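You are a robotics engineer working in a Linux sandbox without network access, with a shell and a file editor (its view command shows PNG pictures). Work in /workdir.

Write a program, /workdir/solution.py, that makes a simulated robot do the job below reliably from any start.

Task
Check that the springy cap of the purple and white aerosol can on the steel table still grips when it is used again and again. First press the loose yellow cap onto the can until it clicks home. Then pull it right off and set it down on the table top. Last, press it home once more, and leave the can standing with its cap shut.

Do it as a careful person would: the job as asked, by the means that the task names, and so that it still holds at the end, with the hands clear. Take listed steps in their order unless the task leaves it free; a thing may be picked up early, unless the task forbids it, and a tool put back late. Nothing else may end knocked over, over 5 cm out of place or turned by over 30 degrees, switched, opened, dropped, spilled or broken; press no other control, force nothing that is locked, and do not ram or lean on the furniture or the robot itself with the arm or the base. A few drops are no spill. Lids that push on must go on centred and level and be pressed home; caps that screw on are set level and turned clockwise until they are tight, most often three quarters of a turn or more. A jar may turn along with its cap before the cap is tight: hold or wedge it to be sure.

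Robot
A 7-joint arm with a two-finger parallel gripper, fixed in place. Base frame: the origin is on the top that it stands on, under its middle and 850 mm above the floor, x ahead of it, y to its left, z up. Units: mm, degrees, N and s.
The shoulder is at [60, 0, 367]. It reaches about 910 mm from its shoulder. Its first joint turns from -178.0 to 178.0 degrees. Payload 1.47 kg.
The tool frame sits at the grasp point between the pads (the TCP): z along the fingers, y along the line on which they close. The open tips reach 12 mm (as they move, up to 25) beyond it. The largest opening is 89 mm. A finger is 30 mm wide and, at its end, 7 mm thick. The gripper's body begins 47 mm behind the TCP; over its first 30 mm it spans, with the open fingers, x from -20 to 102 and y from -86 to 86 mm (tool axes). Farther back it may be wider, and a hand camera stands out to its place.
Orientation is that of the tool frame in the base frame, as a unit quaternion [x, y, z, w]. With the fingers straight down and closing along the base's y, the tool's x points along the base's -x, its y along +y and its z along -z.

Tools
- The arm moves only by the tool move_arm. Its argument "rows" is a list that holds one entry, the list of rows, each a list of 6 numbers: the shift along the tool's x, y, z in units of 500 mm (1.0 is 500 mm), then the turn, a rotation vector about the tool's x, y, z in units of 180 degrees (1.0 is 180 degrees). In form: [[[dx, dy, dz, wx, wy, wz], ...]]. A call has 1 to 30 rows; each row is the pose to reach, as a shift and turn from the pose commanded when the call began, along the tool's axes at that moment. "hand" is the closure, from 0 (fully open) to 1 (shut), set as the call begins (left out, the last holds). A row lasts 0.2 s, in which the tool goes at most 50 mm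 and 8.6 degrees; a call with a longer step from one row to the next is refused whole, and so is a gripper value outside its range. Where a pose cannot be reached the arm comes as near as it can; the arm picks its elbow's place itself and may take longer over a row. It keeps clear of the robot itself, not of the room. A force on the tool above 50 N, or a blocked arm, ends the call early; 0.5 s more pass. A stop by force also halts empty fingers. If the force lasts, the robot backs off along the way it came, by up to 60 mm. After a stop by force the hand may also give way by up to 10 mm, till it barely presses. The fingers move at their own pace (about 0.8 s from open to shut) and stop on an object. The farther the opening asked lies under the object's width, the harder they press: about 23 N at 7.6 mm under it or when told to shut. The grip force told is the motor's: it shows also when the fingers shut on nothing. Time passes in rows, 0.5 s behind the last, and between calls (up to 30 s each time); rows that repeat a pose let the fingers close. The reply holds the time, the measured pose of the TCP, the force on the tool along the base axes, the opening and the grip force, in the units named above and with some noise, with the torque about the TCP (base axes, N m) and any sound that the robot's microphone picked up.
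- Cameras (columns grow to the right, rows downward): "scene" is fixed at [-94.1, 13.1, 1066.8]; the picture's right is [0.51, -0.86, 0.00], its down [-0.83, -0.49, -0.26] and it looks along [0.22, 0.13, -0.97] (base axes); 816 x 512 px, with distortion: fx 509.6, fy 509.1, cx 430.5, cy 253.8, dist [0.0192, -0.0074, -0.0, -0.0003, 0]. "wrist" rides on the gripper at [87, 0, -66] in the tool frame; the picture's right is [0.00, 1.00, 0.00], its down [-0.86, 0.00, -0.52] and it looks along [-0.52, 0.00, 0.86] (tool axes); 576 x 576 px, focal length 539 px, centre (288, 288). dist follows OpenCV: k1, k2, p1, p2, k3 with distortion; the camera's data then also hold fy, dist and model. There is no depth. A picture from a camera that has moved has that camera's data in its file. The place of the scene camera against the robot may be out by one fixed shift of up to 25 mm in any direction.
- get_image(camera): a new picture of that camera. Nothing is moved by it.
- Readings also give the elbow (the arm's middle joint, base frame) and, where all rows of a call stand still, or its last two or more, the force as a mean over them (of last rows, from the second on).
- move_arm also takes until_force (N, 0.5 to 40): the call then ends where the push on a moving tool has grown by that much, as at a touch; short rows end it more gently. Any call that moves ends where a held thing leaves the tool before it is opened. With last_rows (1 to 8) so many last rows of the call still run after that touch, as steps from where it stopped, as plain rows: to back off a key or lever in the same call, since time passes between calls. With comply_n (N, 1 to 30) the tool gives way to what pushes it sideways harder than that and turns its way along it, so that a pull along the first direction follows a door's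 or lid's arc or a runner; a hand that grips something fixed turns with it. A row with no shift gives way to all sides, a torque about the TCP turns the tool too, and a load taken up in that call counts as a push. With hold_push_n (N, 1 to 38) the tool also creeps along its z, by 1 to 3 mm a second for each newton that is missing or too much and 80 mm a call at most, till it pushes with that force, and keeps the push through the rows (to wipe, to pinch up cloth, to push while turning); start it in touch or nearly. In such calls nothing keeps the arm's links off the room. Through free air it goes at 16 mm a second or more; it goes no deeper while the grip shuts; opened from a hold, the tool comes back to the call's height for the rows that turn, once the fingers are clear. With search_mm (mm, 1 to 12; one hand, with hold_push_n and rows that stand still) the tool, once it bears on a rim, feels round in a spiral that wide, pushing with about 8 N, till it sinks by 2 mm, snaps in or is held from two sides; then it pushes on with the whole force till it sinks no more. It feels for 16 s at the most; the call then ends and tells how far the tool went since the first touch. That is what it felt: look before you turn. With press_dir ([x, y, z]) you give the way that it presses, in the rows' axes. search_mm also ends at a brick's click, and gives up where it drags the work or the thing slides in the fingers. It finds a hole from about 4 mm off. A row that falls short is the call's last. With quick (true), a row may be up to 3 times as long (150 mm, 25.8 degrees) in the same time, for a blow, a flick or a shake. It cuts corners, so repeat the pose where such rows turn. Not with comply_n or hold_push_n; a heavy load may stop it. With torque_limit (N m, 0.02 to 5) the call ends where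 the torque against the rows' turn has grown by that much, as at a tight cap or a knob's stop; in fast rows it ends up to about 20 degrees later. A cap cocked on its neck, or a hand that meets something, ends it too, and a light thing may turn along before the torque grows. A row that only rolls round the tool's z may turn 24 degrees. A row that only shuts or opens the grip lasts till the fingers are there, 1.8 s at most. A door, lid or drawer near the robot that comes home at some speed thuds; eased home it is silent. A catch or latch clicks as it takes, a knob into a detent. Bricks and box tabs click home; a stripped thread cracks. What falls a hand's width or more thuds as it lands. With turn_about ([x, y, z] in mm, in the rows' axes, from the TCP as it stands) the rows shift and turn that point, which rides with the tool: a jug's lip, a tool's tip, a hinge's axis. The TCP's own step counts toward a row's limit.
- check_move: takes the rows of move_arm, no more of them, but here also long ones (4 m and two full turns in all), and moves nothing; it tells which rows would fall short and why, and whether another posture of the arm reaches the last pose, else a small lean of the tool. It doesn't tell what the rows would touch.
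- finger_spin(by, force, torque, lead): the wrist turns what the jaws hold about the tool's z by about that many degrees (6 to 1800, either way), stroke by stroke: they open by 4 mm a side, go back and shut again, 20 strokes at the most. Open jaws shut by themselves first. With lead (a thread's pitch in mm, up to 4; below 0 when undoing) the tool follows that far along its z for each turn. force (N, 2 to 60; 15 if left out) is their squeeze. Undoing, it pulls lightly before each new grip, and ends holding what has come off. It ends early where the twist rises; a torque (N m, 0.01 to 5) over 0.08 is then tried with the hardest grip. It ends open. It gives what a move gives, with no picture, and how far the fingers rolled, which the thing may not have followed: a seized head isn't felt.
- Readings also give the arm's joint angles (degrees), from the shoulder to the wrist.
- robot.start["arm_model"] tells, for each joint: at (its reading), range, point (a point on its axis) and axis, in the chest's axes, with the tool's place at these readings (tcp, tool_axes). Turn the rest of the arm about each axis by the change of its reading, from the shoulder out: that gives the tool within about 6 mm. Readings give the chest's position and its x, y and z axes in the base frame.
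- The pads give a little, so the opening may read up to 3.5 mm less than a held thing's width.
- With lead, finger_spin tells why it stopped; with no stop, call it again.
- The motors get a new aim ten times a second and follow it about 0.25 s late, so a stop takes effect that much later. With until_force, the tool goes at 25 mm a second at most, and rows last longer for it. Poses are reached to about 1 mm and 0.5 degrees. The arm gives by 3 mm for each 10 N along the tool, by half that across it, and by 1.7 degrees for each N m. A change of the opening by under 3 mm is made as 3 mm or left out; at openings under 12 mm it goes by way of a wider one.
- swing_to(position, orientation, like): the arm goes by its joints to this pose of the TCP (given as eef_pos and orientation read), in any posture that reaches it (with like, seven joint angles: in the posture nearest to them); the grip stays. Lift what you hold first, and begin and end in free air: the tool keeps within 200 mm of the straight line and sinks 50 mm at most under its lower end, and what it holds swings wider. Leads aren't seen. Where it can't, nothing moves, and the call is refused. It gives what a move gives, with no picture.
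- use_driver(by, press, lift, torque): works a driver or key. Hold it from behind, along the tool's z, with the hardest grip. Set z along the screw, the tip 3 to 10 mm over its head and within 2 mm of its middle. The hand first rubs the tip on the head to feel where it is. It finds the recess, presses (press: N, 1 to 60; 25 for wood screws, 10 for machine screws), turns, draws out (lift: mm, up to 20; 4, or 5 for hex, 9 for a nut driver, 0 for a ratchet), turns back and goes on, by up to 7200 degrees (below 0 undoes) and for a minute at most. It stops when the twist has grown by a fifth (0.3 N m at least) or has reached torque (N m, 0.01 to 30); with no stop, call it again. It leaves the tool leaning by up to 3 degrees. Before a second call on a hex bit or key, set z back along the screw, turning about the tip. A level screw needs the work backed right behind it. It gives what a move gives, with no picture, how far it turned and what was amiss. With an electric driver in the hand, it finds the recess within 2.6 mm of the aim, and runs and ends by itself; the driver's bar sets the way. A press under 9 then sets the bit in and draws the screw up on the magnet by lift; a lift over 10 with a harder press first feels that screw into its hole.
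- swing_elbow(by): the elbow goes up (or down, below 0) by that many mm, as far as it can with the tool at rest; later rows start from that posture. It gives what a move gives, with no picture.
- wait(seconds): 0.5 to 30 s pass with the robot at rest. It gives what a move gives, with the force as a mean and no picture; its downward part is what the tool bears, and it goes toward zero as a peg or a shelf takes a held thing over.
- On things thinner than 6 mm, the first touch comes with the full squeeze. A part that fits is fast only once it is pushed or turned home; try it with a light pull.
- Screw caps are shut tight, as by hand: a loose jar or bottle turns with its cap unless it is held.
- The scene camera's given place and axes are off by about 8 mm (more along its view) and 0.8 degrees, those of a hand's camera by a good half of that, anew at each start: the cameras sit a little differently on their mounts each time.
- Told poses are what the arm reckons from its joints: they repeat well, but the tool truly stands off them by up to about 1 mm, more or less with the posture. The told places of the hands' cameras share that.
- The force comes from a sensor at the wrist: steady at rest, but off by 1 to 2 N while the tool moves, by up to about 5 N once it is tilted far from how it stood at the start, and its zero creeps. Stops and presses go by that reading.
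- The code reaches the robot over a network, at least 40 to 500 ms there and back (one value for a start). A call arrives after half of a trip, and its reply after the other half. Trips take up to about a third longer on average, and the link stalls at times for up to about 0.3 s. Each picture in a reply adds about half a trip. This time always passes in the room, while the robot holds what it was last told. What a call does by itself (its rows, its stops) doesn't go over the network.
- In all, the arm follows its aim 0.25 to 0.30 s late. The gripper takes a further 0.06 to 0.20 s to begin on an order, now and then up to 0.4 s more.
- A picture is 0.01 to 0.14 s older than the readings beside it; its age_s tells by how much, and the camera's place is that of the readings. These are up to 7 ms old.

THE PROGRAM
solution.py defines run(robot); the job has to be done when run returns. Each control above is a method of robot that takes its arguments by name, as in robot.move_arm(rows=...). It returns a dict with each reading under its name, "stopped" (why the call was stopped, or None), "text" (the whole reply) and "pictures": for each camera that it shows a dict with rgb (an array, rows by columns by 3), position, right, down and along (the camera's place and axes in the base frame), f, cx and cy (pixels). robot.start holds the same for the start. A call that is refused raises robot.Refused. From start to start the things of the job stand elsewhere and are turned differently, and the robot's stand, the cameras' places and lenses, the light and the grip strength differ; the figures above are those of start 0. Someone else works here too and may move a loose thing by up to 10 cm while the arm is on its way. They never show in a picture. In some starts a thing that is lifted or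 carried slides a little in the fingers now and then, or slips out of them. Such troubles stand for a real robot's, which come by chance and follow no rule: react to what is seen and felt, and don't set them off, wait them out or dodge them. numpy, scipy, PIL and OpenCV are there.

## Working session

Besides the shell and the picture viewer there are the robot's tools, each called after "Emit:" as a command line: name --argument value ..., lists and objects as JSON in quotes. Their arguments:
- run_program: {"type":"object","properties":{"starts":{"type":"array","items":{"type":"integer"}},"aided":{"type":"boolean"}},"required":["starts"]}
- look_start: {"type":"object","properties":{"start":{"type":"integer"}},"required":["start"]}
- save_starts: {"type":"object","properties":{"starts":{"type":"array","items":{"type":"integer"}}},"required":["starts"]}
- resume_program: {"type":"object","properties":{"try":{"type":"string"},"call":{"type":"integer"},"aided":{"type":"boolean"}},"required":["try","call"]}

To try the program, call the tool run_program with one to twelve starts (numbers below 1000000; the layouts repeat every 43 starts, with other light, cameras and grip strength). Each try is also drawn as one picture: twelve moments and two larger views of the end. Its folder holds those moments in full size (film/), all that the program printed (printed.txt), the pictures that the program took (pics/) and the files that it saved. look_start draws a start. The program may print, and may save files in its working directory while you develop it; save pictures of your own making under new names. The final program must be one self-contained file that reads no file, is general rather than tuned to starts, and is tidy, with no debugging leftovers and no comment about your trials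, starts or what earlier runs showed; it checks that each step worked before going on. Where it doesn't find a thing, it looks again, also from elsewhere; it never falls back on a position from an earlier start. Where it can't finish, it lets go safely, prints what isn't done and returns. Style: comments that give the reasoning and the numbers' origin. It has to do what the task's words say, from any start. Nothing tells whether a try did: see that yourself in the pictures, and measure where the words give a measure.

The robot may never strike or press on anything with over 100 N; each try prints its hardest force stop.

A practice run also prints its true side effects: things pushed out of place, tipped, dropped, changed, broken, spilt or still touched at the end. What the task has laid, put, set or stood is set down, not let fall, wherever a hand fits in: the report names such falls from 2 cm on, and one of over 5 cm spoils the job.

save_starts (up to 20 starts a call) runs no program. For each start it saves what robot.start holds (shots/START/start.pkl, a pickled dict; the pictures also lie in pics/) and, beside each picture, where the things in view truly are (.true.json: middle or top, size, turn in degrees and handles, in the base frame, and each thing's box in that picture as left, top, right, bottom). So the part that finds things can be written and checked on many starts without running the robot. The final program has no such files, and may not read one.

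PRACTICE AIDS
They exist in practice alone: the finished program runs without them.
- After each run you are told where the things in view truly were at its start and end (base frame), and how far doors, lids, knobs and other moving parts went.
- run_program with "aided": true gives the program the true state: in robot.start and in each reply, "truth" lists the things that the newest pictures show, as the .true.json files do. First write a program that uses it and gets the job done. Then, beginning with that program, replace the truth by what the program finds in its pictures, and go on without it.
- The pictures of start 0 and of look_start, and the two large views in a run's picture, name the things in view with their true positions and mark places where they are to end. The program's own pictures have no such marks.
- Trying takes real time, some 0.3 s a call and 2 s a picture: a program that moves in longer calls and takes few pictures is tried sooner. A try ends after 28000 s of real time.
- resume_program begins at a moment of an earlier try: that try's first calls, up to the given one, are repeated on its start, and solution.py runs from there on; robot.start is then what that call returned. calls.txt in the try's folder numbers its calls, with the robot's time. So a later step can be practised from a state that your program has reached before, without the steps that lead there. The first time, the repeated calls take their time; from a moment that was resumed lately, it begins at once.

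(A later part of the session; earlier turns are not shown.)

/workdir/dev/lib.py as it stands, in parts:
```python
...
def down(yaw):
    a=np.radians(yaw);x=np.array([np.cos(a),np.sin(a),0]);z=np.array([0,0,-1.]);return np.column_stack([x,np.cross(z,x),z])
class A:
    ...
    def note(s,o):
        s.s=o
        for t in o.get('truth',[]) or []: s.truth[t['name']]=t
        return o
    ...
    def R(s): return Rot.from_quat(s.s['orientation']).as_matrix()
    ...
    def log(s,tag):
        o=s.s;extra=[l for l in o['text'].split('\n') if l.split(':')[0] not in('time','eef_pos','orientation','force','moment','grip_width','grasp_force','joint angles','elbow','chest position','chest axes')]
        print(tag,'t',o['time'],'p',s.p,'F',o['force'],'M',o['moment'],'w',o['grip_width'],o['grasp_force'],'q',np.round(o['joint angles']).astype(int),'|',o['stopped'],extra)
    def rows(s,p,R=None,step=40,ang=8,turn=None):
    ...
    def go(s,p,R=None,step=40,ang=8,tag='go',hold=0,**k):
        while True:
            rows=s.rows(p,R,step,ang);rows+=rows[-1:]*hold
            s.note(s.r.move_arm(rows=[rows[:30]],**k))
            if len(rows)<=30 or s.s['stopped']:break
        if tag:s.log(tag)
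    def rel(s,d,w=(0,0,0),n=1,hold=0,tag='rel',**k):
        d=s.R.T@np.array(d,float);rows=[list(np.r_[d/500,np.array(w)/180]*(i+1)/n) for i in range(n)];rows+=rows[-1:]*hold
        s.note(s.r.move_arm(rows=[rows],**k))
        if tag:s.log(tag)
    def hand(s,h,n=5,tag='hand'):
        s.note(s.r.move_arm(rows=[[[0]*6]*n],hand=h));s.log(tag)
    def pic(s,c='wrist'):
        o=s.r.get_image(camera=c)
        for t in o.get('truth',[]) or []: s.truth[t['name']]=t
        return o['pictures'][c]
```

```bash
cd /workdir; ls runs/005_start28 runs/005_start28/*/; cut -c1-330 runs/005_start28/printed.txt | sed "s/\"joints allow a turn about the tool's z of://" | head -48
```

```text
runs/005_start28:
calls.txt
film
film.png
pics
printed.txt
solution.py

runs/005_start28/film/:
00_0s.png
01_7s.png
02_18s.png
03_23s.png
04_28s.png
05_35s.png
06_46s.png
07_52s.png
08_58s.png
09_64s.png
10_74s.png
11_74s.png

runs/005_start28/pics/:
000_scene.json
000_scene.png
000_wrist.json
000_wrist.png
002_wrist.json
002_wrist.png
004_wrist.json
004_wrist.png
007_wrist.json
007_wrist.png
016_wrist.json
016_wrist.png
018_wrist.json
018_wrist.png
020_wrist.json
020_wrist.png
021_scene.json
021_scene.png
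023_wrist.json
023_wrist.png
025_wrist.json
025_wrist.png
043_wrist.json
043_wrist.png
073_wrist.json
073_wrist.png
074_scene.json
074_scene.png
dict_keys(['stopped', 'text', 'time', 'eef_pos', 'orientation', 'force', 'moment', 'grip_width', 'grasp_force', 'joint angles', 'elbow', 'chest position', 'chest axes', 'truth', 'pictures', 'arm_model'])
['Refused', 'start']
go t 1.6 p [ 91.8 303.9 299.7] F [-0.1, 0.2, 0.4] M [-0.04, -0.01, 0.01] w 88.8 0.1 q [  72  -32   11  150    6   61 -102] | None [ [200.0, -130.0]"]
dict_keys(['stopped', 'text', 'time', 'eef_pos', 'orientation', 'force', 'moment', 'grip_width', 'grasp_force', 'joint angles', 'elbow', "joints allow a turn about the tool's z of", 'chest position', 'chest axes', 'truth', 'pictures']) dict_keys([])
go t 3.4 p [ 92.9 304.3 120.5] F [-0.1, 0.0, -0.1] M [0.01, -0.02, 0.0] w 88.8 0.0 q [ 69  -3  15 162   2  20 -98] | None [ [270.0, -80.0]"]
go t 7.4 p [ 91.4 304.9  39.8] F [-0.1, -0.1, 0.2] M [0.02, -0.01, 0.0] w 88.8 0.0 q [ 78  19   2 159 -18   2 -83] | None [ [230.0, -130.0]"]
hand t 9.6 p [ 91.9 304.9  39.8] F [-0.2, -0.1, 0.0] M [0.01, -0.03, 0.01] w 70.8 0.0 q [ 79  19   1 159 -18   1 -82] | None ['mean force: [-0.06, -0.04, 0.08]',  [230.0, -130.0]"]
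hand t 11.2 p [ 91.9 304.9  39.8] F [0.0, -0.1, 0.0] M [0.02, 0.0, 0.01] w 66.8 0.2 q [ 79  19   1 159 -18   1 -82] | None ['mean force: [-0.08, -0.06, 0.08]',  [230.0, -130.0]"]
hand t 13.1 p [ 91.9 304.9  40. ] F [0.0, -0.2, 0.9] M [0.01, 0.0, 0.01] w 63.2 2.7 q [ 79  19   1 159 -18   1 -82] | None ['mean force: [-0.09, -0.15, 0.69]',  [230.0, -130.0]"]
hand t 14.9 p [ 92.2 305.   40.6] F [0.0, -0.7, 3.4] M [0.0, -0.02, 0.04] w 60.0 8.6 q [ 79  19   1 159 -18   1 -82] | None ['mean force: [-0.1, -0.43, 2.17]',  [230.0, -130.0]"]
hand t 16.7 p [ 92.  305.   40.9] F [0.9, 0.3, 3.1] M [-0.03, 0.0, 0.02] w 57.6 16.3 q [ 79  19   1 160 -18   1 -82] | None ['mean force: [0.5, -0.15, 3.39]',  [230.0, -130.0]"]
hand t 18.3 p [ 91.9 305.2  41.1] F [-0.1, -0.6, 5.0] M [-0.02, 0.04, 0.03] w 56.4 23.4 q [ 79  19   1 160 -18   1 -82] | None ['mean force: [0.13, -0.53, 4.02]',  [230.0, -130.0]"]
go t 20.8 p [ 92.9 303.1 328.5] F [-0.1, -0.2, -0.1] M [0.02, 0.01, 0.0] w 56.4 23.5 q [  68  -34   13  146    8   67 -104] | None [ [180.0, -130.0]"]
go t 22.8 p [286.4 161.2 330.7] F [-0.3, -0.3, 0.2] M [0.04, -0.03, 0.0] w 56.4 23.2 q [  53  -41  -15  150  -10   70 -135] | None [ [260.0, -110.0]"]
go t 24.7 p [285.4 162.6 269.6] F [0.2, -0.1, -0.1] M [0.03, 0.03, 0.01] w 65.2 27.9 q [  53  -37  -17  158  -11   59 -134] | None [ [310.0, -90.0]"]
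go t 27.1 p [286.1 162.7 240.1] F [0.5, -0.8, 1.1] M [0.05, 0.03, 0.0] w 65.6 27.9 q [  52  -34  -17  161  -12   52 -134] | stopped in row 8: the force on the tool changed by as much as was asked; the commanded pose now lies on the row's line, as far along as the tool got [ [340.0, -80.
press t 28.4 p [286.3 162.7 240. ] F [0.2, -0.8, 2.6] M [0.05, 0.04, 0.01] w 65.6 28.0 q [  52  -34  -18  161  -12   52 -134] | None ['mean force: [-0.05, -0.94, 2.6]',  [350.0, -80.0]"]
press t 29.7 p [286.3 162.9 239.9] F [-0.1, -1.7, 6.4] M [0.03, 0.05, 0.01] w 65.6 27.9 q [  52  -34  -17  161  -12   52 -134] | None ['mean force: [-0.44, -1.6, 6.38]',  [350.0, -80.0]"]
press t 30.9 p [286.8 163.4 240.2] F [-1.5, -1.7, 9.1] M [-0.02, 0.12, 0.01] w 65.6 27.9 q [  53  -34  -18  161  -12   52 -134] | None ['mean force: [-1.49, -1.66, 9.11]',  [350.0, -80.0]"]
press t 32.1 p [287.  163.3 239.2] F [-1.8, -2.2, 11.2] M [-0.1, 0.14, 0.02] w 65.6 27.7 q [  53  -33  -18  161  -12   51 -134] | None ['mean force: [-1.5, -2.42, 11.24]',  [350.0, -80.0]", 'heard: snap']
press t 33.3 p [287.  163.8 239.2] F [-1.7, -2.7, 13.1] M [-0.16, 0.15, 0.01] w 65.6 28.4 q [  53  -33  -17  161  -12   51 -134] | None ['mean force: [-1.68, -2.81, 13.09]',  [350.0, -80.0]"]
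press t 34.6 p [287.2 163.8 239.2] F [-2.0, -3.1, 16.7] M [-0.2, 0.17, 0.0] w 65.6 27.6 q [  53  -33  -17  161  -12   51 -134] | None ['mean force: [-1.97, -3.2, 16.84]',  [350.0, -80.0]"]
press t 35.8 p [287.7 164.  239. ] F [-2.0, -3.5, 19.0] M [-0.19, 0.21, 0.02] w 65.6 27.7 q [  53  -33  -17  161  -12   51 -134] | None ['mean force: [-2.13, -3.39, 18.83]',  [350.0, -80.0]"]
press t 37.0 p [288.4 164.8 238.4] F [-2.2, -3.4, 21.2] M [-0.22, 0.09, 0.02] w 65.6 28.2 q [  53  -33  -17  161  -12   51 -134] | None ['mean force: [-2.21, -3.45, 21.15]',  [350.0, -80.0]"]
press t 38.2 p [289.  164.7 236.5] F [-2.4, -2.8, 21.1] M [-0.11, 0.02, 0.07] w 65.2 28.0 q [  53  -33  -18  161  -12   50 -134] | None ['mean force: [-2.28, -3.14, 21.39]',  [350.0, -80.0]"]
press t 39.5 p [288.8 164.2 235.6] F [-2.6, -2.5, 20.7] M [-0.06, 0.03, 0.08] w 65.2 28.0 q [  53  -33  -18  162  -12   50 -134] | None ['mean force: [-2.63, -2.64, 21.2]',  [350.0, -80.0]"]
press t 40.7 p [289.2 164.7 233.9] F [-2.6, -2.6, 21.1] M [-0.03, 0.06, 0.1] w 65.2 27.7 q [  53  -32  -18  162  -12   50 -134] | None ['mean force: [-2.69, -2.67, 21.83]',  [350.0, -80.0]"]
press t 41.9 p [288.9 164.3 232.7] F [-2.7, -2.1, 20.5] M [0.02, 0.06, 0.09] w 64.8 27.5 q [  53  -32  -18  162  -12   49 -135] | None ['mean force: [-2.67, -2.29, 20.8]',  [350.0, -80.0]"]
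press t 43.1 p [288.8 165.  230.9] F [-2.9, -1.9, 20.5] M [-0.01, 0.06, 0.11] w 64.8 28.2 q [  53  -32  -18  162  -12   49 -135] | None ['mean force: [-2.9, -2.21, 21.1]',  [350.0, -80.0]"]
press t 44.4 p [288.8 165.1 230.7] F [-3.7, -2.3, 24.3] M [-0.14, 0.11, 0.04] w 64.8 27.6 q [  53  -32  -18  162  -12   49 -134] | None ['mean force: [-3.54, -2.52, 23.94]',  [350.0, -80.0]"]
{'aerosol can': {'name': 'aerosol can', 'centre': [287.0, 165.0, 115.0], 'size': [66.0, 66.0, 230.0], 'yaw': -109.0, 'tilt': 0, 'foot_top_z': [0.0, 231.0]}, 'white hand towel': {'name': 'white hand towel', 'centre': [205.0, 428.0, 272.0], 'corners': [[144.0, 501.0, 157.0], [137.0, 494.0, 260.0], [271.0, 363.0, 144.0], [281.0, 36
pull t 45.7 p [288.4 164.9 230.7] F [-2.7, -1.6, 19.7] M [-0.05, 0.02, 0.01] w 64.8 27.9 q [  53  -32  -18  162  -13   49 -134] | None ['mean force: [-2.76, -1.85, 20.08]',  [350.0, -80.0]"]
pull t 47.0 p [287.7 164.5 230.7] F [-2.3, -1.4, 17.9] M [-0.01, -0.01, -0.01] w 64.8 27.5 q [  53  -32  -18  162  -13   49 -134] | None ['mean force: [-2.33, -1.34, 17.69]',  [350.0, -80.0]"]
pull t 48.2 p [287.6 164.4 230.7] F [-1.5, -0.8, 13.6] M [0.07, -0.08, 0.01] w 64.8 27.6 q [  53  -32  -18  162  -13   49 -134] | None ['mean force: [-1.68, -0.47, 13.72]',  [350.0, -80.0]"]
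pull t 49.4 p [287.7 164.1 230.7] F [-1.2, 0.7, 11.6] M [0.12, -0.07, 0.0] w 64.8 28.0 q [  52  -32  -18  162  -13   49 -134] | None ['mean force: [-1.4, 0.54, 11.49]',  [350.0, -80.0]"]
pull t 50.6 p [287.4 164.2 230.7] F [-0.8, 0.4, 7.9] M [0.19, -0.13, -0.02] w 64.8 27.9 q [  52  -32  -18  162  -13   49 -134] | None ['mean force: [-0.51, 0.56, 7.64]',  [350.0, -80.0]"]
pull t 51.8 p [287.2 164.1 230.4] F [0.8, 1.8, 3.2] M [0.27, -0.19, 0.02] w 64.8 27.9 q [  52  -33  -18  162  -13   49 -134] | None ['mean force: [1.01, 1.79, 3.25]',  [350.0, -80.0]"]
pull t 53.1 p [286.7 163.2 230.6] F [1.1, 2.1, 2.2] M [0.31, -0.29, 0.05] w 64.8 28.4 q [  52  -33  -18  163  -13   49 -134] | None ['mean force: [1.11, 1.86, 1.83]',  [350.0, -80.0]"]
pull t 54.3 p [286.2 162.7 230.6] F [0.8, 0.6, 0.5] M [0.36, -0.23, 0.01] w 64.8 27.3 q [  52  -33  -18  163  -13   49 -134] | None ['mean force: [0.89, 0.86, 0.69]',  [350.0, -80.0]"]
pull t 55.5 p [285.7 162.4 231. ] F [0.2, 0.0, -4.4] M [0.07, -0.05, 0.0] w 64.8 28.0 q [  52  -32  -18  162  -12   50 -134] | None ['mean force: [0.3, 0.05, -3.64]',  [350.0, -80.0]"]
pull t 56.8 p [285.6 162.4 232.3] F [0.0, -0.3, -4.9] M [0.05, -0.02, 0.0] w 64.8 28.0 q [  53  -33  -18  162  -12   50 -134] | None ['mean force: [0.01, -0.3, -4.82]',  [350.0, -80.0]"]
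pull t 58.0 p [285.6 162.3 233.6] F [0.1, -0.4, -5.0] M [0.06, -0.01, 0.0] w 64.8 28.2 q [  52  -33  -18  162  -12   50 -134] | None ['mean force: [-0.08, -0.28, -4.9]',  [350.0, -80.0]"]
pull t 59.2 p [285.4 162.2 235.3] F [0.1, -0.2, -5.0] M [0.05, -0.01, 0.0] w 64.8 27.5 q [  52  -33  -18  162  -12   51 -134] | None ['mean force: [0.11, -0.18, -4.86]',  [350.0, -80.0]"]
pull t 60.5 p [285.6 162.7 237.2] F [0.2, -0.2, -4.8] M [0.05, 0.03, 0.0] w 64.8 27.6 q [  53  -33  -18  161  -12   51 -134] | None ['mean force: [0.14, -0.22, -4.87]',  [350.0, -80.0]"]
pull t 61.7 p [285.7 162.5 238.7] F [0.1, -0.3, -5.1] M [0.06, 0.01, 0.0] w 64.8 27.2 q [  53  -34  -18  161  -12   52 -134] | None ['mean force: [0.18, -0.35, -5.01]',  [340.0, -80.0]"]
pull t 62.9 p [285.5 162.5 239.8] F [0.2, -0.3, -5.1] M [0.06, 0.02, 0.0] w 64.8 27.6 q [  53  -34  -18  161  -12   52 -134] | None ['mean force: [0.1, -0.32, -5.04]',  [340.0, -80.0]"]
pull t 64.1 p [285.3 162.3 241.5] F [0.1, -0.4, -5.0] M [0.07, 0.02, -0.01] w 64.8 27.8 q [  53  -34  -17  161  -12   52 -134] | None ['mean force: [-0.03, -0.32, -4.98]',  [340.0, -80.0]"]
pull t 65.4 p [285.3 162.6 242.9] F [0.0, -0.4, -5.0] M [0.07, 0.0, 0.0] w 64.8 28.2 q [  53  -34  -17  161  -12   53 -134] | None ['mean force: [0.04, -0.33, -4.94]',  [340.0, -80.0]"]
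```

View /workdir/runs/005_start28/film.png

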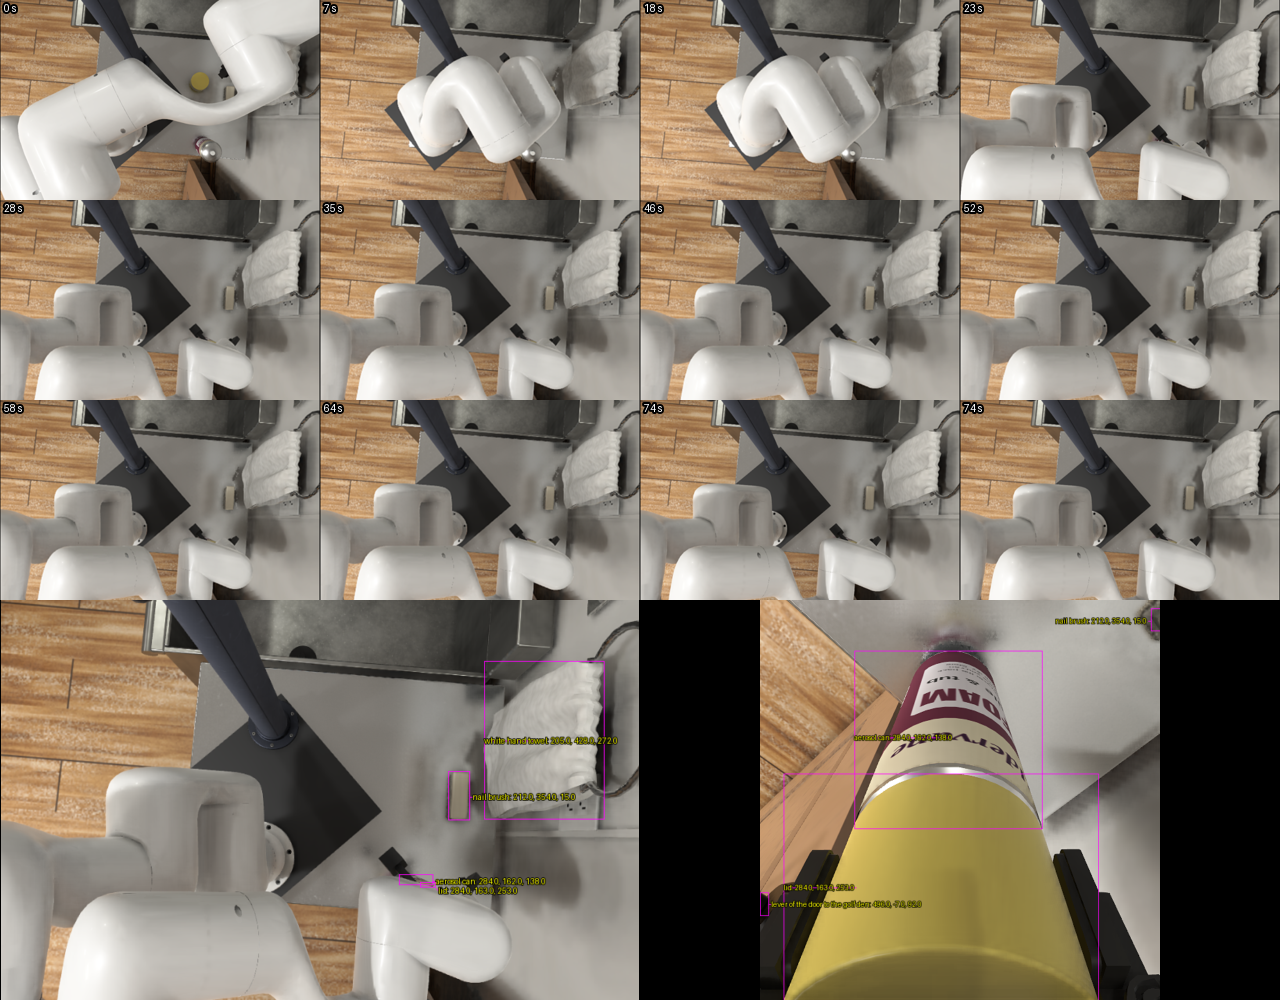

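```bash
cd /workdir; cat > dev/mont.py <<'E'
import sys,cv2,numpy as np,os
# usage: mont.py out size cols files...
out,size,cols=sys.argv[1],int(sys.argv[2]),int(sys.argv[3]);ims=[]
for f in sys.argv[4:]:
    im=cv2.imread(f);h,w=im.shape[:2];s=size/max(h,w);im=cv2.resize(im,None,fx=s,fy=s,interpolation=cv2.INTER_AREA)
    c=np.zeros((size,size,3),np.uint8);c[:im.shape[0],:im.shape[1]]=im[:size,:size]
    p=f.split('/');cv2.putText(c,(p[-3][-8:] if len(p)>2 else '')+' '+p[-1][:9],(3,14),0,.45,(0,0,255),1);ims.append(c)
while len(ims)%cols:ims.append(ims[0]*0)
cv2.imwrite(out,np.vstack([np.hstack(ims[i:i+cols]) for i in range(0,len(ims),cols)]))
E
P=runs/005_start28/pics; python3 dev/mont.py dev/m.jpg 400 4 $P/00[247]_wrist.png $P/01*_wrist.png $P/02[035]_wrist.png; head -30 runs/005_start28/calls.txt | cut -c1-150
```

```text
1 1.6 s move_arm
2 1.7 s get_image
3 3.4 s move_arm
4 3.5 s get_image
5 7.4 s move_arm
6 7.5 s get_image
7 9.6 s move_arm
8 11.2 s move_arm
9 13.1 s move_arm
10 14.9 s move_arm
11 16.7 s move_arm
12 18.3 s move_arm
13 18.4 s get_image
14 20.8 s move_arm
15 20.9 s get_image
16 22.8 s move_arm
17 22.9 s get_image
18 23.1 s get_image
19 24.7 s move_arm
20 24.8 s get_image
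21 27.1 s move_arm
22 27.2 s get_image
23 28.4 s move_arm
24 29.7 s move_arm
25 30.9 s move_arm
26 32.1 s move_arm
27 33.3 s move_arm
28 34.6 s move_arm
29 35.8 s move_arm
30 37.0 s move_arm
```

View /workdir/dev/m.jpg

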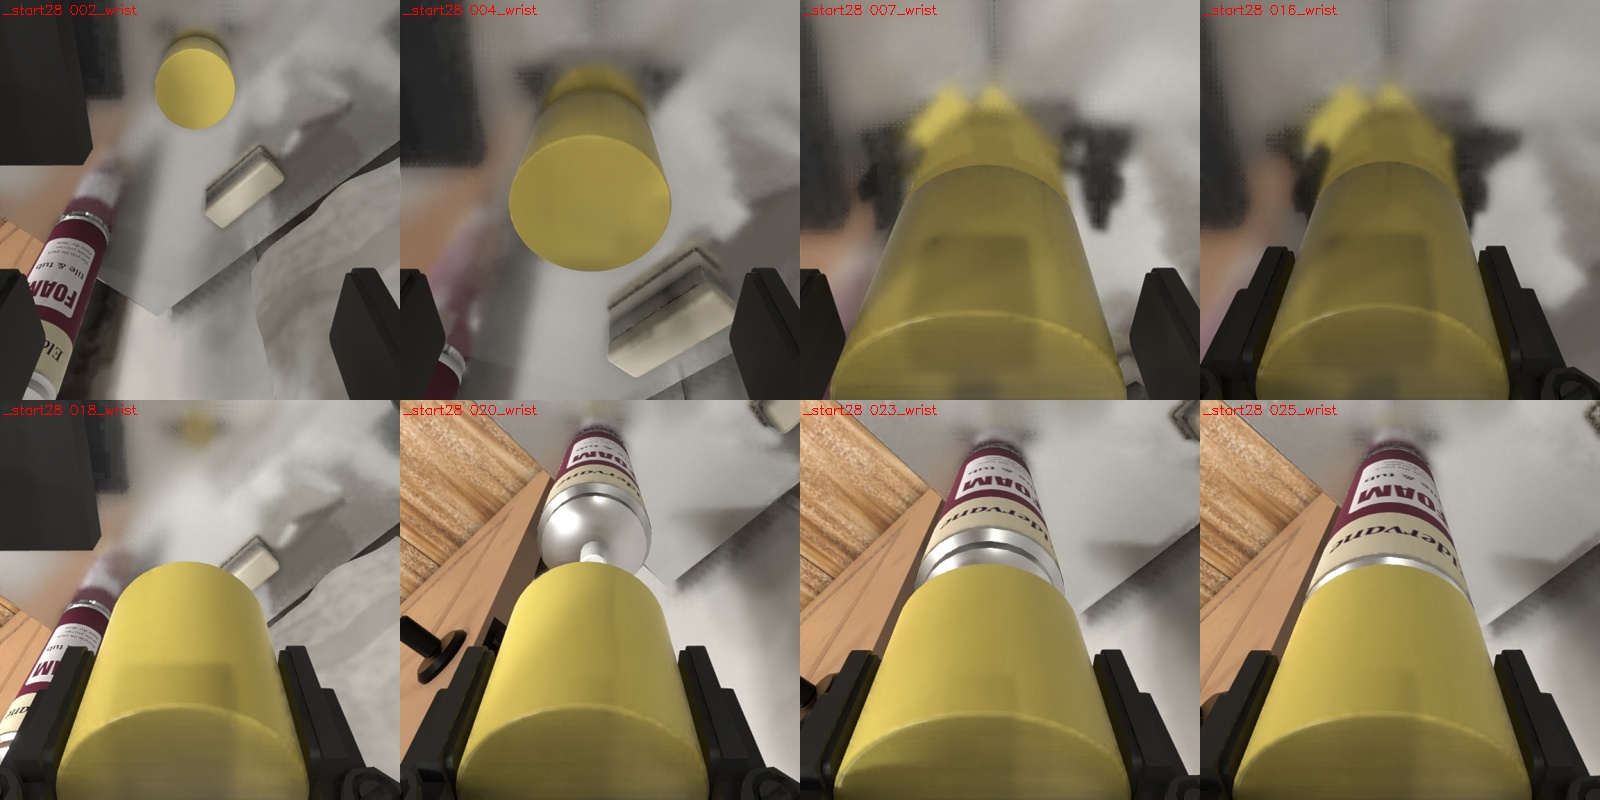

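```bash
cd /workdir; python3 - <<'E'
s=open('dev/lib.py').read()
s=s.replace("'chest position','chest axes')]","'chest position','chest axes','mean force',\"joints allow a turn about the tool's z of\")]")
s=s.replace("print(tag,'t',o['time'],'p',s.p,'F',o['force'],'M',o['moment'],'w',o['grip_width'],o['grasp_force'],'q',np.round(o['joint angles']).astype(int),'|',o['stopped'],extra)",
"print(tag,'p',s.p,'tilt %.1f'%np.degrees(np.arccos(min(1,-s.R[2,2]))),'F',o['force'],'M',o['moment'],'w',o['grip_width'],o['grasp_force'],*(('q',np.round(o['joint angles']).astype(int)) if tag=='go' else ()),(o['stopped'] or '')[:70],extra or '')")
s+='''    def tr(s,pic=True):
        if pic:s.pic()
        print('   ',[(n,t['centre'],t['yaw'],t['tilt']) for n,t in s.truth.items() if n in('lid','aerosol can')])
'''
open('dev/lib.py','w').write(s)
E
cat > dev/e2.py <<'E'
def run(robot):
    a=A(robot);a.log('s')
    for i in range(12):
        a.rel([0,0,0],w=(1.5,0,0),hold=2,tag='tilt',turn_about=[0,33,40])
        if i%3==2:a.tr()
    for i in range(6):
        a.rel([0,0,3],hold=2,tag='pull')
    a.tr()
E
cat dev/lib.py dev/e2.py > solution.py
```

```text
(no output)
```

Emit:
resume_program --try "005_start28" --call 27 --aided true

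```text
start 28: the program ran to its end; ended at 56 s after 23 calls; force stops 0; side effects: tile foam can was pushed out of place; tile foam can/cap is still touched; picture: runs/006_start28/film.png
truly, at the start (base frame, mm): aerosol can middle [286.0, 162.0, 115.0], turned -105.0 degrees; white hand towel middle [205.0, 428.0, 272.0], its own corners [[140.0, 492.0, 73.0], [277.0, 367.0, 75.0], [281.0, 366.0, 107.0], [147.0, 499.0, 107.0]], 5% lying open; lid middle [92.0, 304.0, 30.0], turned -45.0 degrees
truly, at the end (base frame, mm): aerosol can middle [285.0, 140.0, 141.0], turned -107.0 degrees; lid middle [286.0, 174.0, 251.0], turned -46.0 degrees; white hand towel middle [205.0, 428.0, 272.0], its own corners [[140.0, 492.0, 73.0], [277.0, 367.0, 75.0], [281.0, 366.0, 107.0], [147.0, 499.0, 107.0]], 5% lying open; nail brush middle [212.0, 354.0, 15.0], turned -45.0 degrees; lever of the door to the golf den middle [496.0, -7.0, 92.0], turned to -0.0 degrees (shut 0.0, open 40.0)
truly, parts that move: lever of the door to the golf den turns from 0 (shut) to 40 (open) degrees: -0 at the start, -0 to -0 on the way, -0 at the end
s p [287.  163.7 239.1] tilt 0.3 F [-1.7, -2.7, 13.1] M [-0.16, 0.15, 0.01] w 65.6 27.7  
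tilt p [287.2 164.9 239.4] tilt 0.6 F [-1.0, -1.1, 11.5] M [0.31, 0.02, 0.07] w 65.6 28.0  
tilt p [287.2 167.  239.1] tilt 1.5 F [-0.6, 0.7, 8.2] M [0.66, 0.04, 0.04] w 65.6 28.0  
tilt p [287.4 168.3 239. ] tilt 2.3 F [-0.3, 2.7, 5.9] M [1.06, 0.01, 0.03] w 65.6 28.0  
    [('aerosol can', [287.0, 165.0, 116.0], -105.0, 1), ('lid', [288.0, 168.0, 231.0], -46.0, 2)]
tilt p [287.4 169.6 239.3] tilt 3.8 F [0.0, 3.3, 4.4] M [1.01, -0.01, 0.01] w 65.6 28.0  
tilt p [287.3 171.7 239.5] tilt 4.9 F [0.2, 4.7, 2.8] M [1.4, -0.07, 0.02] w 65.6 27.9  
tilt p [286.3 172.2 239.7] tilt 7.1 F [0.6, 3.1, 2.1] M [1.03, -0.1, -0.02] w 66.0 28.0  
    [('aerosol can', [286.0, 160.0, 118.0], -106.0, 6), ('lid', [287.0, 171.0, 232.0], -46.0, 6)]
tilt p [286.3 172.4 239.8] tilt 9.3 F [0.5, 2.0, 2.8] M [0.56, 0.03, -0.03] w 66.0 27.6  
tilt p [285.3 172.1 239.9] tilt 11.0 F [0.1, 1.5, 2.3] M [0.45, 0.03, -0.01] w 66.0 27.5  
tilt p [285.3 173.3 239.1] tilt 13.3 F [0.0, 0.4, 0.3] M [0.2, 0.08, 0.0] w 66.0 27.8  
    [('aerosol can', [283.0, 148.0, 119.0], -106.0, 12), ('lid', [286.0, 172.0, 232.0], -46.0, 12)]
tilt p [285.5 174.  238.6] tilt 15.3 F [-0.2, 0.2, -4.7] M [0.14, 0.01, 0.01] w 65.6 27.5  
tilt p [285.5 175.5 238.8] tilt 16.7 F [0.2, -0.1, -5.2] M [0.18, 0.01, -0.01] w 65.6 28.0  
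tilt p [285.9 176.  239. ] tilt 18.1 F [0.2, 0.0, -4.8] M [0.2, 0.0, 0.01] w 65.6 27.4  
    [('aerosol can', [284.0, 140.0, 121.0], -107.0, 17), ('lid', [286.0, 174.0, 231.0], -45.0, 17)]
pull p [286.1 176.5 242.6] tilt 18.1 F [0.3, 0.0, -4.9] M [0.2, 0.02, -0.01] w 65.6 28.3  
pull p [285.9 176.3 244.9] tilt 18.1 F [0.2, -0.1, -5.1] M [0.2, 0.01, 0.0] w 65.6 28.3  
pull p [285.4 177.3 248.4] tilt 18.1 F [0.2, -0.1, -5.1] M [0.2, 0.0, -0.01] w 65.6 27.6  
pull p [286.  177.  252.6] tilt 18.1 F [0.2, 0.0, -5.1] M [0.19, 0.02, -0.01] w 65.6 27.7  
pull p [286.2 177.4 255.9] tilt 18.1 F [0.1, -0.1, -4.8] M [0.21, 0.0, 0.0] w 65.6 28.2  
pull p [285.8 176.8 258.6] tilt 18.1 F [0.1, 0.0, -5.0] M [0.19, 0.0, 0.0] w 65.6 27.9  
    [('aerosol can', [285.0, 140.0, 141.0], -107.0, 17), ('lid', [286.0, 174.0, 251.0], -46.0, 17)]
```

```bash
cd /workdir; cat > dev/e2.py <<'E'
def run(robot):
    a=A(robot);a.log('s');p0=a.p;R0=a.R
    for i in range(4):
        a.rel([0,0,0],w=(0,0,4),hold=2,tag='twist')
    a.tr()
    a.rel([0,0,0],w=(0,0,-16),n=3,hold=2,tag='back')
    for i in range(8):
        a.rel([0,0,-1.2],w=(1.2,0,0),hold=2,tag='tilt',turn_about=[0,33,40])
        if i%2:a.tr()
    a.go(p0+[0,0,3],R0,step=3,ang=2);a.tr()
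    a.go(p0+[0,0,3],R0,step=3,ang=2);a.tr()
    a.rel([0,0,140],hold=3,quick=True,tag='quick');a.tr()
E
cat dev/lib.py dev/e2.py > solution.py
```

```text
(no output)
```

Emit:
resume_program --try "005_start28" --call 27 --aided true

```text
start 28: the program ran to its end; ended at 55 s after 24 calls; force stops 0; side effects: tile foam can was pushed out of place; tile foam can/cap is still touched; picture: runs/007_start28/film.png
truly, at the start (base frame, mm): aerosol can middle [286.0, 162.0, 115.0], turned -105.0 degrees; white hand towel middle [205.0, 428.0, 272.0], its own corners [[140.0, 492.0, 73.0], [277.0, 367.0, 75.0], [281.0, 366.0, 107.0], [147.0, 499.0, 107.0]], 5% lying open; lid middle [92.0, 304.0, 30.0], turned -45.0 degrees
truly, at the end (base frame, mm): aerosol can middle [288.0, 162.0, 256.0], turned -108.0 degrees; lid middle [287.0, 163.0, 371.0], turned -49.0 degrees; white hand towel middle [205.0, 428.0, 272.0], its own corners [[140.0, 492.0, 73.0], [277.0, 367.0, 75.0], [281.0, 366.0, 107.0], [147.0, 499.0, 107.0]], 5% lying open; lever of the door to the golf den middle [496.0, -7.0, 92.0], turned to -0.0 degrees (shut 0.0, open 40.0); nail brush middle [212.0, 354.0, 15.0], turned -45.0 degrees
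truly, parts that move: lever of the door to the golf den turns from 0 (shut) to 40 (open) degrees: -0 at the start, -0 to -0 on the way, -0 at the end
s p [287.  163.7 239.1] tilt 0.3 F [-1.7, -2.7, 13.1] M [-0.16, 0.15, 0.01] w 65.6 27.7  
twist p [287.  163.8 239.1] tilt 0.4 F [-3.1, -0.3, 14.3] M [0.01, 0.14, 0.04] w 65.6 27.9  
twist p [287.8 164.7 238.9] tilt 0.6 F [-1.7, 1.6, 13.1] M [0.13, 0.0, 0.06] w 65.6 27.3  
twist p [288.5 165.1 238.9] tilt 0.8 F [1.4, 1.3, 11.8] M [0.02, -0.04, 0.04] w 65.6 27.6  
twist p [288.6 164.3 239.1] tilt 0.6 F [2.7, -1.2, 12.7] M [-0.22, -0.07, 0.07] w 65.6 27.4  
    [('aerosol can', [289.0, 164.0, 115.0], -121.0, 0), ('lid', [289.0, 164.0, 230.0], -61.0, 0)]
back p [288.1 164.4 238.9] tilt 0.4 F [1.1, 0.8, 10.7] M [0.08, 0.0, -0.07] w 65.6 27.8  
tilt p [288.1 164.9 238.9] tilt 0.5 F [0.2, -1.3, 13.6] M [0.36, 0.07, -0.01] w 65.6 28.4  
tilt p [288.3 166.9 238.8] tilt 1.2 F [0.1, -0.5, 12.7] M [0.51, 0.07, 0.02] w 65.6 27.6  
    [('aerosol can', [288.0, 166.0, 115.0], -105.0, 1), ('lid', [288.0, 167.0, 230.0], -46.0, 1)]
tilt p [288.4 168.  238.7] tilt 1.9 F [-0.3, 0.2, 14.4] M [0.77, -0.01, 0.02] w 65.6 28.0  
tilt p [288.2 169.7 238.8] tilt 2.6 F [-0.4, 1.4, 13.8] M [1.03, -0.01, 0.02] w 65.6 28.2  
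    [('aerosol can', [288.0, 167.0, 116.0], -106.0, 1), ('lid', [289.0, 169.0, 231.0], -46.0, 1)]
tilt p [288.8 171.  238.5] tilt 3.5 F [0.0, 2.7, 14.3] M [1.16, 0.05, 0.03] w 66.0 28.1  
tilt p [288.9 172.  237.2] tilt 5.0 F [0.1, 2.5, 13.1] M [1.16, -0.08, 0.04] w 67.2 27.9  
    [('aerosol can', [289.0, 168.0, 116.0], -106.0, 2), ('lid', [289.0, 172.0, 231.0], -46.0, 2)]
tilt p [289.3 172.9 236.9] tilt 5.6 F [-0.2, 2.7, 13.0] M [1.19, -0.06, 0.03] w 67.6 27.5  
tilt p [289.  174.7 235.9] tilt 7.0 F [-0.2, 2.9, 13.6] M [1.13, -0.06, 0.02] w 68.4 27.8  
    [('aerosol can', [289.0, 169.0, 116.0], -106.0, 3), ('lid', [290.0, 174.0, 231.0], -47.0, 3)]
go p [284.6 159.6 236.1] tilt 2.3 F [1.3, 1.5, 3.6] M [0.18, -0.15, 0.02] w 67.6 27.6 q [  52  -32  -16  161  -13   52 -133]  
    [('aerosol can', [287.0, 162.0, 116.0], -106.0, 1), ('lid', [286.0, 160.0, 231.0], -47.0, 1)]
go p [285.7 163.  238.3] tilt 0.8 F [0.2, -0.3, -4.6] M [0.06, 0.03, 0.0] w 65.2 28.5 q [  52  -33  -17  161  -12   52 -134]  
    [('aerosol can', [288.0, 163.0, 115.0], -108.0, 0), ('lid', [287.0, 163.0, 230.0], -48.0, 0)]
quick p [285.7 162.3 379. ] tilt 0.7 F [0.1, -0.2, -5.0] M [0.04, 0.04, 0.0] w 65.2 28.4  
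    [('aerosol can', [288.0, 162.0, 256.0], -108.0, 0), ('lid', [287.0, 163.0, 371.0], -49.0, 0)]
```

```bash
cd /workdir; cat > dev/e2.py <<'E'
def run(robot):
    a=A(robot);a.log('s');p0=a.p;R0=a.R
    a.rel([0,0,4],hold=2);a.hand(0)
    for z in (228,218,208):
        a.go([287,163.5,z],R0,step=5,hold=2);a.hand(1,n=7)
        a.rel([0,0,8],n=4,hold=3,tag='lift');a.tr()
        a.rel([0,0,-8],n=4,hold=2,tag='down');a.hand(0)
    a.go([287,163.5,228],R0,step=5,hold=2);a.hand(1,n=7)
    a.rel([0,0,170],n=5,hold=2);a.tr()
    for amp in (50,100,148):
        rows=[[0,0,amp/500*k,0,0,0] for k in (1,0,1,0,1,0,0)]
        a.note(robot.move_arm(rows=[rows],quick=True));a.log('shake%d'%amp);a.tr()
    rows=[[0,0,k/500,0,0,0] for k in (-148,0,148,0,-148,0,148,0,0)]
    a.note(robot.move_arm(rows=[rows],quick=True));a.log('shake');a.tr()
E
cat dev/lib.py dev/e2.py > solution.py
```

```text
(no output)
```

Emit:
resume_program --try "005_start28" --call 27 --aided true

```text
start 28: the program ran to its end; ended at 84 s after 32 calls; force stops 0; side effects: tile foam can/cap is still touched; picture: runs/008_start28/film.png
truly, at the start (base frame, mm): aerosol can middle [286.0, 162.0, 115.0], turned -105.0 degrees; white hand towel middle [205.0, 428.0, 272.0], its own corners [[140.0, 492.0, 73.0], [277.0, 367.0, 75.0], [281.0, 366.0, 107.0], [147.0, 499.0, 107.0]], 5% lying open; lid middle [92.0, 304.0, 30.0], turned -45.0 degrees
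truly, at the end (base frame, mm): aerosol can middle [270.0, 156.0, 115.0], turned -105.0 degrees; lid middle [285.0, 162.0, 397.0], turned -45.0 degrees; white hand towel middle [205.0, 428.0, 272.0], its own corners [[140.0, 492.0, 73.0], [277.0, 367.0, 75.0], [281.0, 366.0, 107.0], [147.0, 499.0, 107.0]], 5% lying open; lever of the door to the golf den middle [496.0, -7.0, 92.0], turned to -0.0 degrees (shut 0.0, open 40.0); nail brush middle [212.0, 354.0, 15.0], turned -45.0 degrees
truly, parts that move: lever of the door to the golf den turns from 0 (shut) to 40 (open) degrees: -0 at the start, -0 to -0 on the way, -0 at the end
.1] M [0.07, -0.01, 0.01] w 65.6 27.6  
hand p [286.5 164.4 226. ] tilt 0.6 F [0.0, -0.4, 0.2] M [0.06, -0.01, 0.0] w 88.8 0.0  
go p [286.6 163.  217.1] tilt 0.4 F [0.3, -0.2, 0.2] M [0.05, 0.05, 0.01] w 88.8 0.0 q [  52  -30  -18  163  -13   46 -134]  
hand p [287.3 163.2 218.5] tilt 0.5 F [-0.7, -1.3, 3.0] M [0.0, 0.03, 0.01] w 72.4 25.7  
lift p [287.2 162.8 225.2] tilt 0.5 F [0.0, -0.3, -5.0] M [0.05, -0.02, 0.0] w 72.0 24.3  
    [('aerosol can', [284.0, 162.0, 122.0], -105.0, 0), ('lid', [285.0, 163.0, 237.0], -46.0, 0)]
down p [287.5 163.2 219.4] tilt 0.5 F [-0.4, -1.2, 2.3] M [0.06, 0.03, 0.0] w 70.8 21.8  
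hand p [287.3 163.5 219.4] tilt 0.5 F [-0.1, -0.3, 0.0] M [0.05, -0.02, 0.01] w 88.8 0.1  
go p [287.9 164.4 213.2] tilt 0.4 F [-2.2, -2.2, 15.5] M [-0.09, 0.16, 0.01] w 88.8 0.1 q [  53  -29  -18  163  -13   45 -134]  
hand p [289.1 164.3 214.5] tilt 0.6 F [-0.9, -4.4, 17.9] M [-0.19, 0.19, 0.03] w 78.8 25.8  
lift p [286.8 163.4 214.6] tilt 0.9 F [2.0, -0.7, -0.1] M [0.16, -0.25, -0.04] w 78.8 24.7  
    [('aerosol can', [283.0, 162.0, 115.0], -104.0, 1), ('lid', [283.0, 164.0, 230.0], -45.0, 1)]
down p [288.8 164.4 214.6] tilt 0.6 F [-0.7, -4.1, 17.7] M [-0.05, 0.13, 0.03] w 78.8 25.5  
hand p [288.7 164.2 214.6] tilt 0.6 F [-0.1, 0.0, 0.0] M [0.02, -0.01, 0.01] w 88.4 0.2  
go p [284.6 162.7 219.1] tilt 0.2 F [-0.1, -0.2, -0.1] M [0.04, 0.0, 0.0] w 88.4 0.1 q [  52  -31  -18  163  -13   47 -134]  
hand p [285.7 162.3 220.8] tilt 0.3 F [-0.5, -1.3, 3.0] M [0.03, 0.05, 0.01] w 68.0 27.8  
rel p [284.8 162.4 389.4] tilt 0.3 F [0.0, -0.4, -5.0] M [0.07, -0.01, 0.0] w 66.8 23.8  
    [('aerosol can', [283.0, 162.0, 283.0], -104.0, 1), ('lid', [284.0, 163.0, 398.0], -45.0, 1)]
shake50 p [285.7 162.6 390.4] tilt 0.3 F [0.1, -0.2, 0.0] M [0.06, 0.01, 0.0] w 66.0 26.9  ['heard: pop, thud']
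    [('aerosol can', [269.0, 156.0, 115.0], -105.0, 0), ('lid', [285.0, 163.0, 398.0], -45.0, 1)]
shake100 p [285.2 162.2 389.4] tilt 0.2 F [-0.2, -0.6, -0.2] M [0.1, -0.02, 0.0] w 65.6 26.2  
    [('aerosol can', [270.0, 156.0, 115.0], -105.0, 0), ('lid', [284.0, 162.0, 397.0], -45.0, 1)]
shake148 p [285.3 161.9 390.1] tilt 0.1 F [0.1, -0.2, -0.1] M [0.05, 0.03, 0.01] w 65.6 26.9  
    [('aerosol can', [270.0, 156.0, 115.0], -105.0, 0), ('lid', [285.0, 162.0, 398.0], -45.0, 1)]
shake p [285.2 162.2 389.7] tilt 0.1 F [0.0, -0.3, -0.2] M [0.07, 0.0, 0.0] w 65.6 26.1  
    [('aerosol can', [270.0, 156.0, 115.0], -105.0, 0), ('lid', [285.0, 162.0, 397.0], -45.0, 1)]
```

```bash
cd /workdir; head -12 runs/008_start28/printed.txt; tail -8 runs/007_start28/calls.txt; tail -12 runs/008_start28/calls.txt
```

```text
s p [287.  163.7 239.1] tilt 0.3 F [-1.7, -2.7, 13.1] M [-0.16, 0.15, 0.01] w 65.6 27.7  
rel p [286.5 162.5 239.1] tilt 0.4 F [-0.7, -1.2, 6.3] M [0.06, -0.03, 0.02] w 65.6 28.0  
hand p [286.3 162.2 239. ] tilt 0.4 F [0.1, -0.1, 0.1] M [0.01, 0.02, 0.01] w 88.4 0.0  
go p [286.3 163.7 225.6] tilt 0.2 F [-0.1, -0.2, 0.2] M [0.03, -0.02, 0.01] w 88.4 0.0 q [  53  -31  -18  162  -12   48 -134]  
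hand p [286.6 163.9 225.8] tilt 0.1 F [0.5, 0.4, 0.0] M [0.27, -0.16, 0.01] w 65.6 27.4  
lift p [286.  164.3 233.4] tilt 0.6 F [0.1, -0.2, -4.9] M [0.05, 0.01, 0.01] w 65.6 27.5  
    [('aerosol can', [285.0, 163.0, 123.0], -105.0, 1), ('lid', [286.0, 165.0, 238.0], -46.0, 1)]
down p [286.1 164.2 226.3] tilt 0.6 F [0.0, -0.5, -3.1] M [0.07, -0.01, 0.01] w 65.6 27.6  
hand p [286.5 164.4 226. ] tilt 0.6 F [0.0, -0.4, 0.2] M [0.06, -0.01, 0.0] w 88.8 0.0  
go p [286.6 163.  217.1] tilt 0.4 F [0.3, -0.2, 0.2] M [0.05, 0.05, 0.01] w 88.8 0.0 q [  52  -30  -18  163  -13   46 -134]  
hand p [287.3 163.2 218.5] tilt 0.5 F [-0.7, -1.3, 3.0] M [0.0, 0.03, 0.01] w 72.4 25.7  
lift p [287.2 162.8 225.2] tilt 0.5 F [0.0, -0.3, -5.0] M [0.05, -0.02, 0.0] w 72.0 24.3  
44 50.3 s move_arm
45 50.4 s get_image
46 52.0 s move_arm
47 52.2 s get_image
48 53.5 s move_arm
49 53.5 s get_image
50 55.1 s move_arm
51 55.2 s get_image
48 69.8 s move_arm
49 72.2 s move_arm
50 74.3 s move_arm
51 74.4 s get_image
52 76.4 s move_arm
53 76.5 s get_image
54 78.6 s move_arm
55 78.7 s get_image
56 81.0 s move_arm
57 81.0 s get_image
58 83.8 s move_arm
59 83.9 s get_image
```

```bash
cd /workdir; cat >> dev/lib.py <<'E'
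    def can(s):
        s.pic();return np.array(s.truth['aerosol can']['centre'][:2],float)
    def seq(s,zs,tag='seq',**k):
        v=s.R.T@np.array([0,0,1.]);s.note(s.r.move_arm(rows=[[[*(v*z/500),0,0,0] for z in zs]],**k));s.log(tag+str(zs));return 'pop' in s.s['text']
E
cat > dev/e2.py <<'E'
def run(robot):
    a=A(robot);a.log('s');R0=down(180)
    def press(z):
        c=a.can();a.go([*c,z+25],R0,hold=2,tag=None);a.go([*c,z+25],R0,hold=2,tag=None)
        a.go([*c,z-8],R0,step=2,until_force=16,tag='press');a.rel([0,0,4],hold=1,tag=None)
    a.rel([0,0,4],hold=2)
    for z in (240,230,222):
        a.hand(0,tag='open');c=a.can()
        a.go([*c,z],R0,step=5,hold=2,tag=None);a.go([*c,z],R0,step=5,hold=2,tag=None);a.hand(1,n=7)
        for zs in ([20,20,20],[10,0,10,0,10,10],[20,0,20,0,20,20],[35,0,35,0,35,35],[50,50,50],[50,0,50,0,50,50],[100,100,100],[148,148,148]):
            pop=a.seq(zs,quick=True)
            if pop:
                a.tr();press(z)
            else:
                a.go([*c,z+6],R0,tag=None);a.go([*c,z],R0,step=2,tag=None,hold=1)
E
cat dev/lib.py dev/e2.py > solution.py
```

```text
(no output)
```

Emit:
resume_program --try "005_start28" --call 27 --aided true

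```text
start 28: the program ran to its end; ended at 168 s after 96 calls; force stops 0; side effects: tile foam can/cap is still touched; picture: runs/009_start28/film.png
truly, at the start (base frame, mm): aerosol can middle [286.0, 162.0, 115.0], turned -105.0 degrees; white hand towel middle [205.0, 428.0, 272.0], its own corners [[140.0, 492.0, 73.0], [277.0, 367.0, 75.0], [281.0, 366.0, 107.0], [147.0, 499.0, 107.0]], 5% lying open; lid middle [92.0, 304.0, 30.0], turned -45.0 degrees
truly, at the end (base frame, mm): aerosol can middle [282.0, 159.0, 115.0], turned -105.0 degrees; lid middle [282.0, 159.0, 230.0], turned -46.0 degrees; white hand towel middle [205.0, 428.0, 272.0], its own corners [[140.0, 492.0, 73.0], [277.0, 367.0, 75.0], [281.0, 366.0, 107.0], [147.0, 499.0, 107.0]], 5% lying open; nail brush middle [212.0, 354.0, 15.0], turned -45.0 degrees
truly, parts that move: lever of the door to the golf den turns from 0 (shut) to 40 (open) degrees: -0 at the start, -0 to -0 on the way, -0 at the end
6.2 161.5 239.4] tilt 0.3 F [0.1, -0.1, 0.0] M [0.03, 0.02, 0.01] w 88.8 0.1  
hand p [283.6 160.2 230.8] tilt 0.3 F [-0.8, -0.2, 2.7] M [0.03, 0.06, 0.0] w 65.6 27.9  
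seq[20, 20, 20] p [283.  159.3 250.2] tilt 0.4 F [-0.1, -0.4, -4.9] M [0.06, -0.01, 0.0] w 65.6 27.2  
seq[10, 0, 10, 0, 10, 10] p [282.7 159.7 239.6] tilt 0.3 F [0.1, -0.5, -4.9] M [0.08, 0.02, 0.0] w 65.6 27.8  
seq[20, 0, 20, 0, 20, 20] p [282.8 159.4 250.8] tilt 0.3 F [0.0, -0.2, -5.0] M [0.04, 0.01, 0.0] w 65.6 27.5  
seq[35, 0, 35, 0, 35, 35] p [282.1 160.1 264.8] tilt 0.3 F [0.0, -0.5, -4.8] M [0.08, -0.01, 0.0] w 65.6 27.9  
seq[50, 50, 50] p [282.8 160.  279.5] tilt 0.3 F [0.0, -0.7, -5.0] M [0.11, 0.0, 0.0] w 65.6 28.0  
seq[50, 0, 50, 0, 50, 50] p [283.1 160.2 279.5] tilt 0.4 F [-0.2, -0.3, -4.9] M [0.06, -0.02, 0.0] w 65.6 27.4  
seq[100, 100, 100] p [282.6 161.1 330.3] tilt 0.2 F [-0.3, -0.9, 0.0] M [0.15, -0.03, 0.0] w 65.6 27.8  ['heard: pop']
    [('aerosol can', [272.0, 153.0, 115.0], -105.0, 0), ('lid', [282.0, 161.0, 330.0], -45.0, 0)]
press p [273.3 153.7 230.8] tilt 0.2 F [-0.3, -0.2, 0.5] M [0.14, 0.0, 0.03] w 65.6 27.5 stopped in row 17: the force on the tool changed by as much as was ask ['heard: snap', "stopped in row 17: the force on the tool changed by as much as was asked; the commanded pose now lies on the row's line, as far along as the tool got"]
seq[148, 148, 148] p [271.5 152.4 381. ] tilt 0.4 F [0.1, -0.6, -4.8] M [0.09, 0.01, 0.01] w 65.6 27.5  
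open p [282.8 160.  229.8] tilt 0.1 F [0.1, -0.6, 0.1] M [0.1, 0.03, 0.01] w 88.8 0.1  
hand p [279.9 158.9 222.7] tilt 0.4 F [0.1, -0.1, 0.5] M [0.05, 0.0, 0.01] w 65.6 28.0  
seq[20, 20, 20] p [279.7 158.4 242.5] tilt 0.4 F [0.2, -0.6, -5.1] M [0.09, 0.04, 0.0] w 65.6 27.1  
seq[10, 0, 10, 0, 10, 10] p [279.9 159.5 231.3] tilt 0.2 F [0.0, -0.8, -5.2] M [0.12, 0.0, 0.0] w 65.6 27.5  
seq[20, 0, 20, 0, 20, 20] p [280.1 158.7 242.1] tilt 0.4 F [0.1, -0.6, -4.9] M [0.1, 0.02, 0.0] w 65.6 27.3  
seq[35, 0, 35, 0, 35, 35] p [279.4 159.1 256.7] tilt 0.3 F [-0.1, -0.4, -5.1] M [0.07, 0.0, 0.0] w 65.6 27.8  
seq[50, 50, 50] p [280.3 158.7 271.4] tilt 0.2 F [0.0, -0.5, -5.1] M [0.09, 0.01, 0.0] w 65.6 27.7  
seq[50, 0, 50, 0, 50, 50] p [279.7 158.2 271.7] tilt 0.1 F [0.3, -0.8, -5.3] M [0.13, 0.08, 0.0] w 65.6 26.5  
seq[100, 100, 100] p [279.7 159.8 322. ] tilt 0.1 F [-0.1, -0.5, -4.9] M [0.08, 0.0, 0.01] w 65.6 26.9  
seq[148, 148, 148] p [279.8 158.5 369.6] tilt 0.1 F [0.0, -0.5, -5.0] M [0.08, 0.0, 0.01] w 65.6 27.0
```

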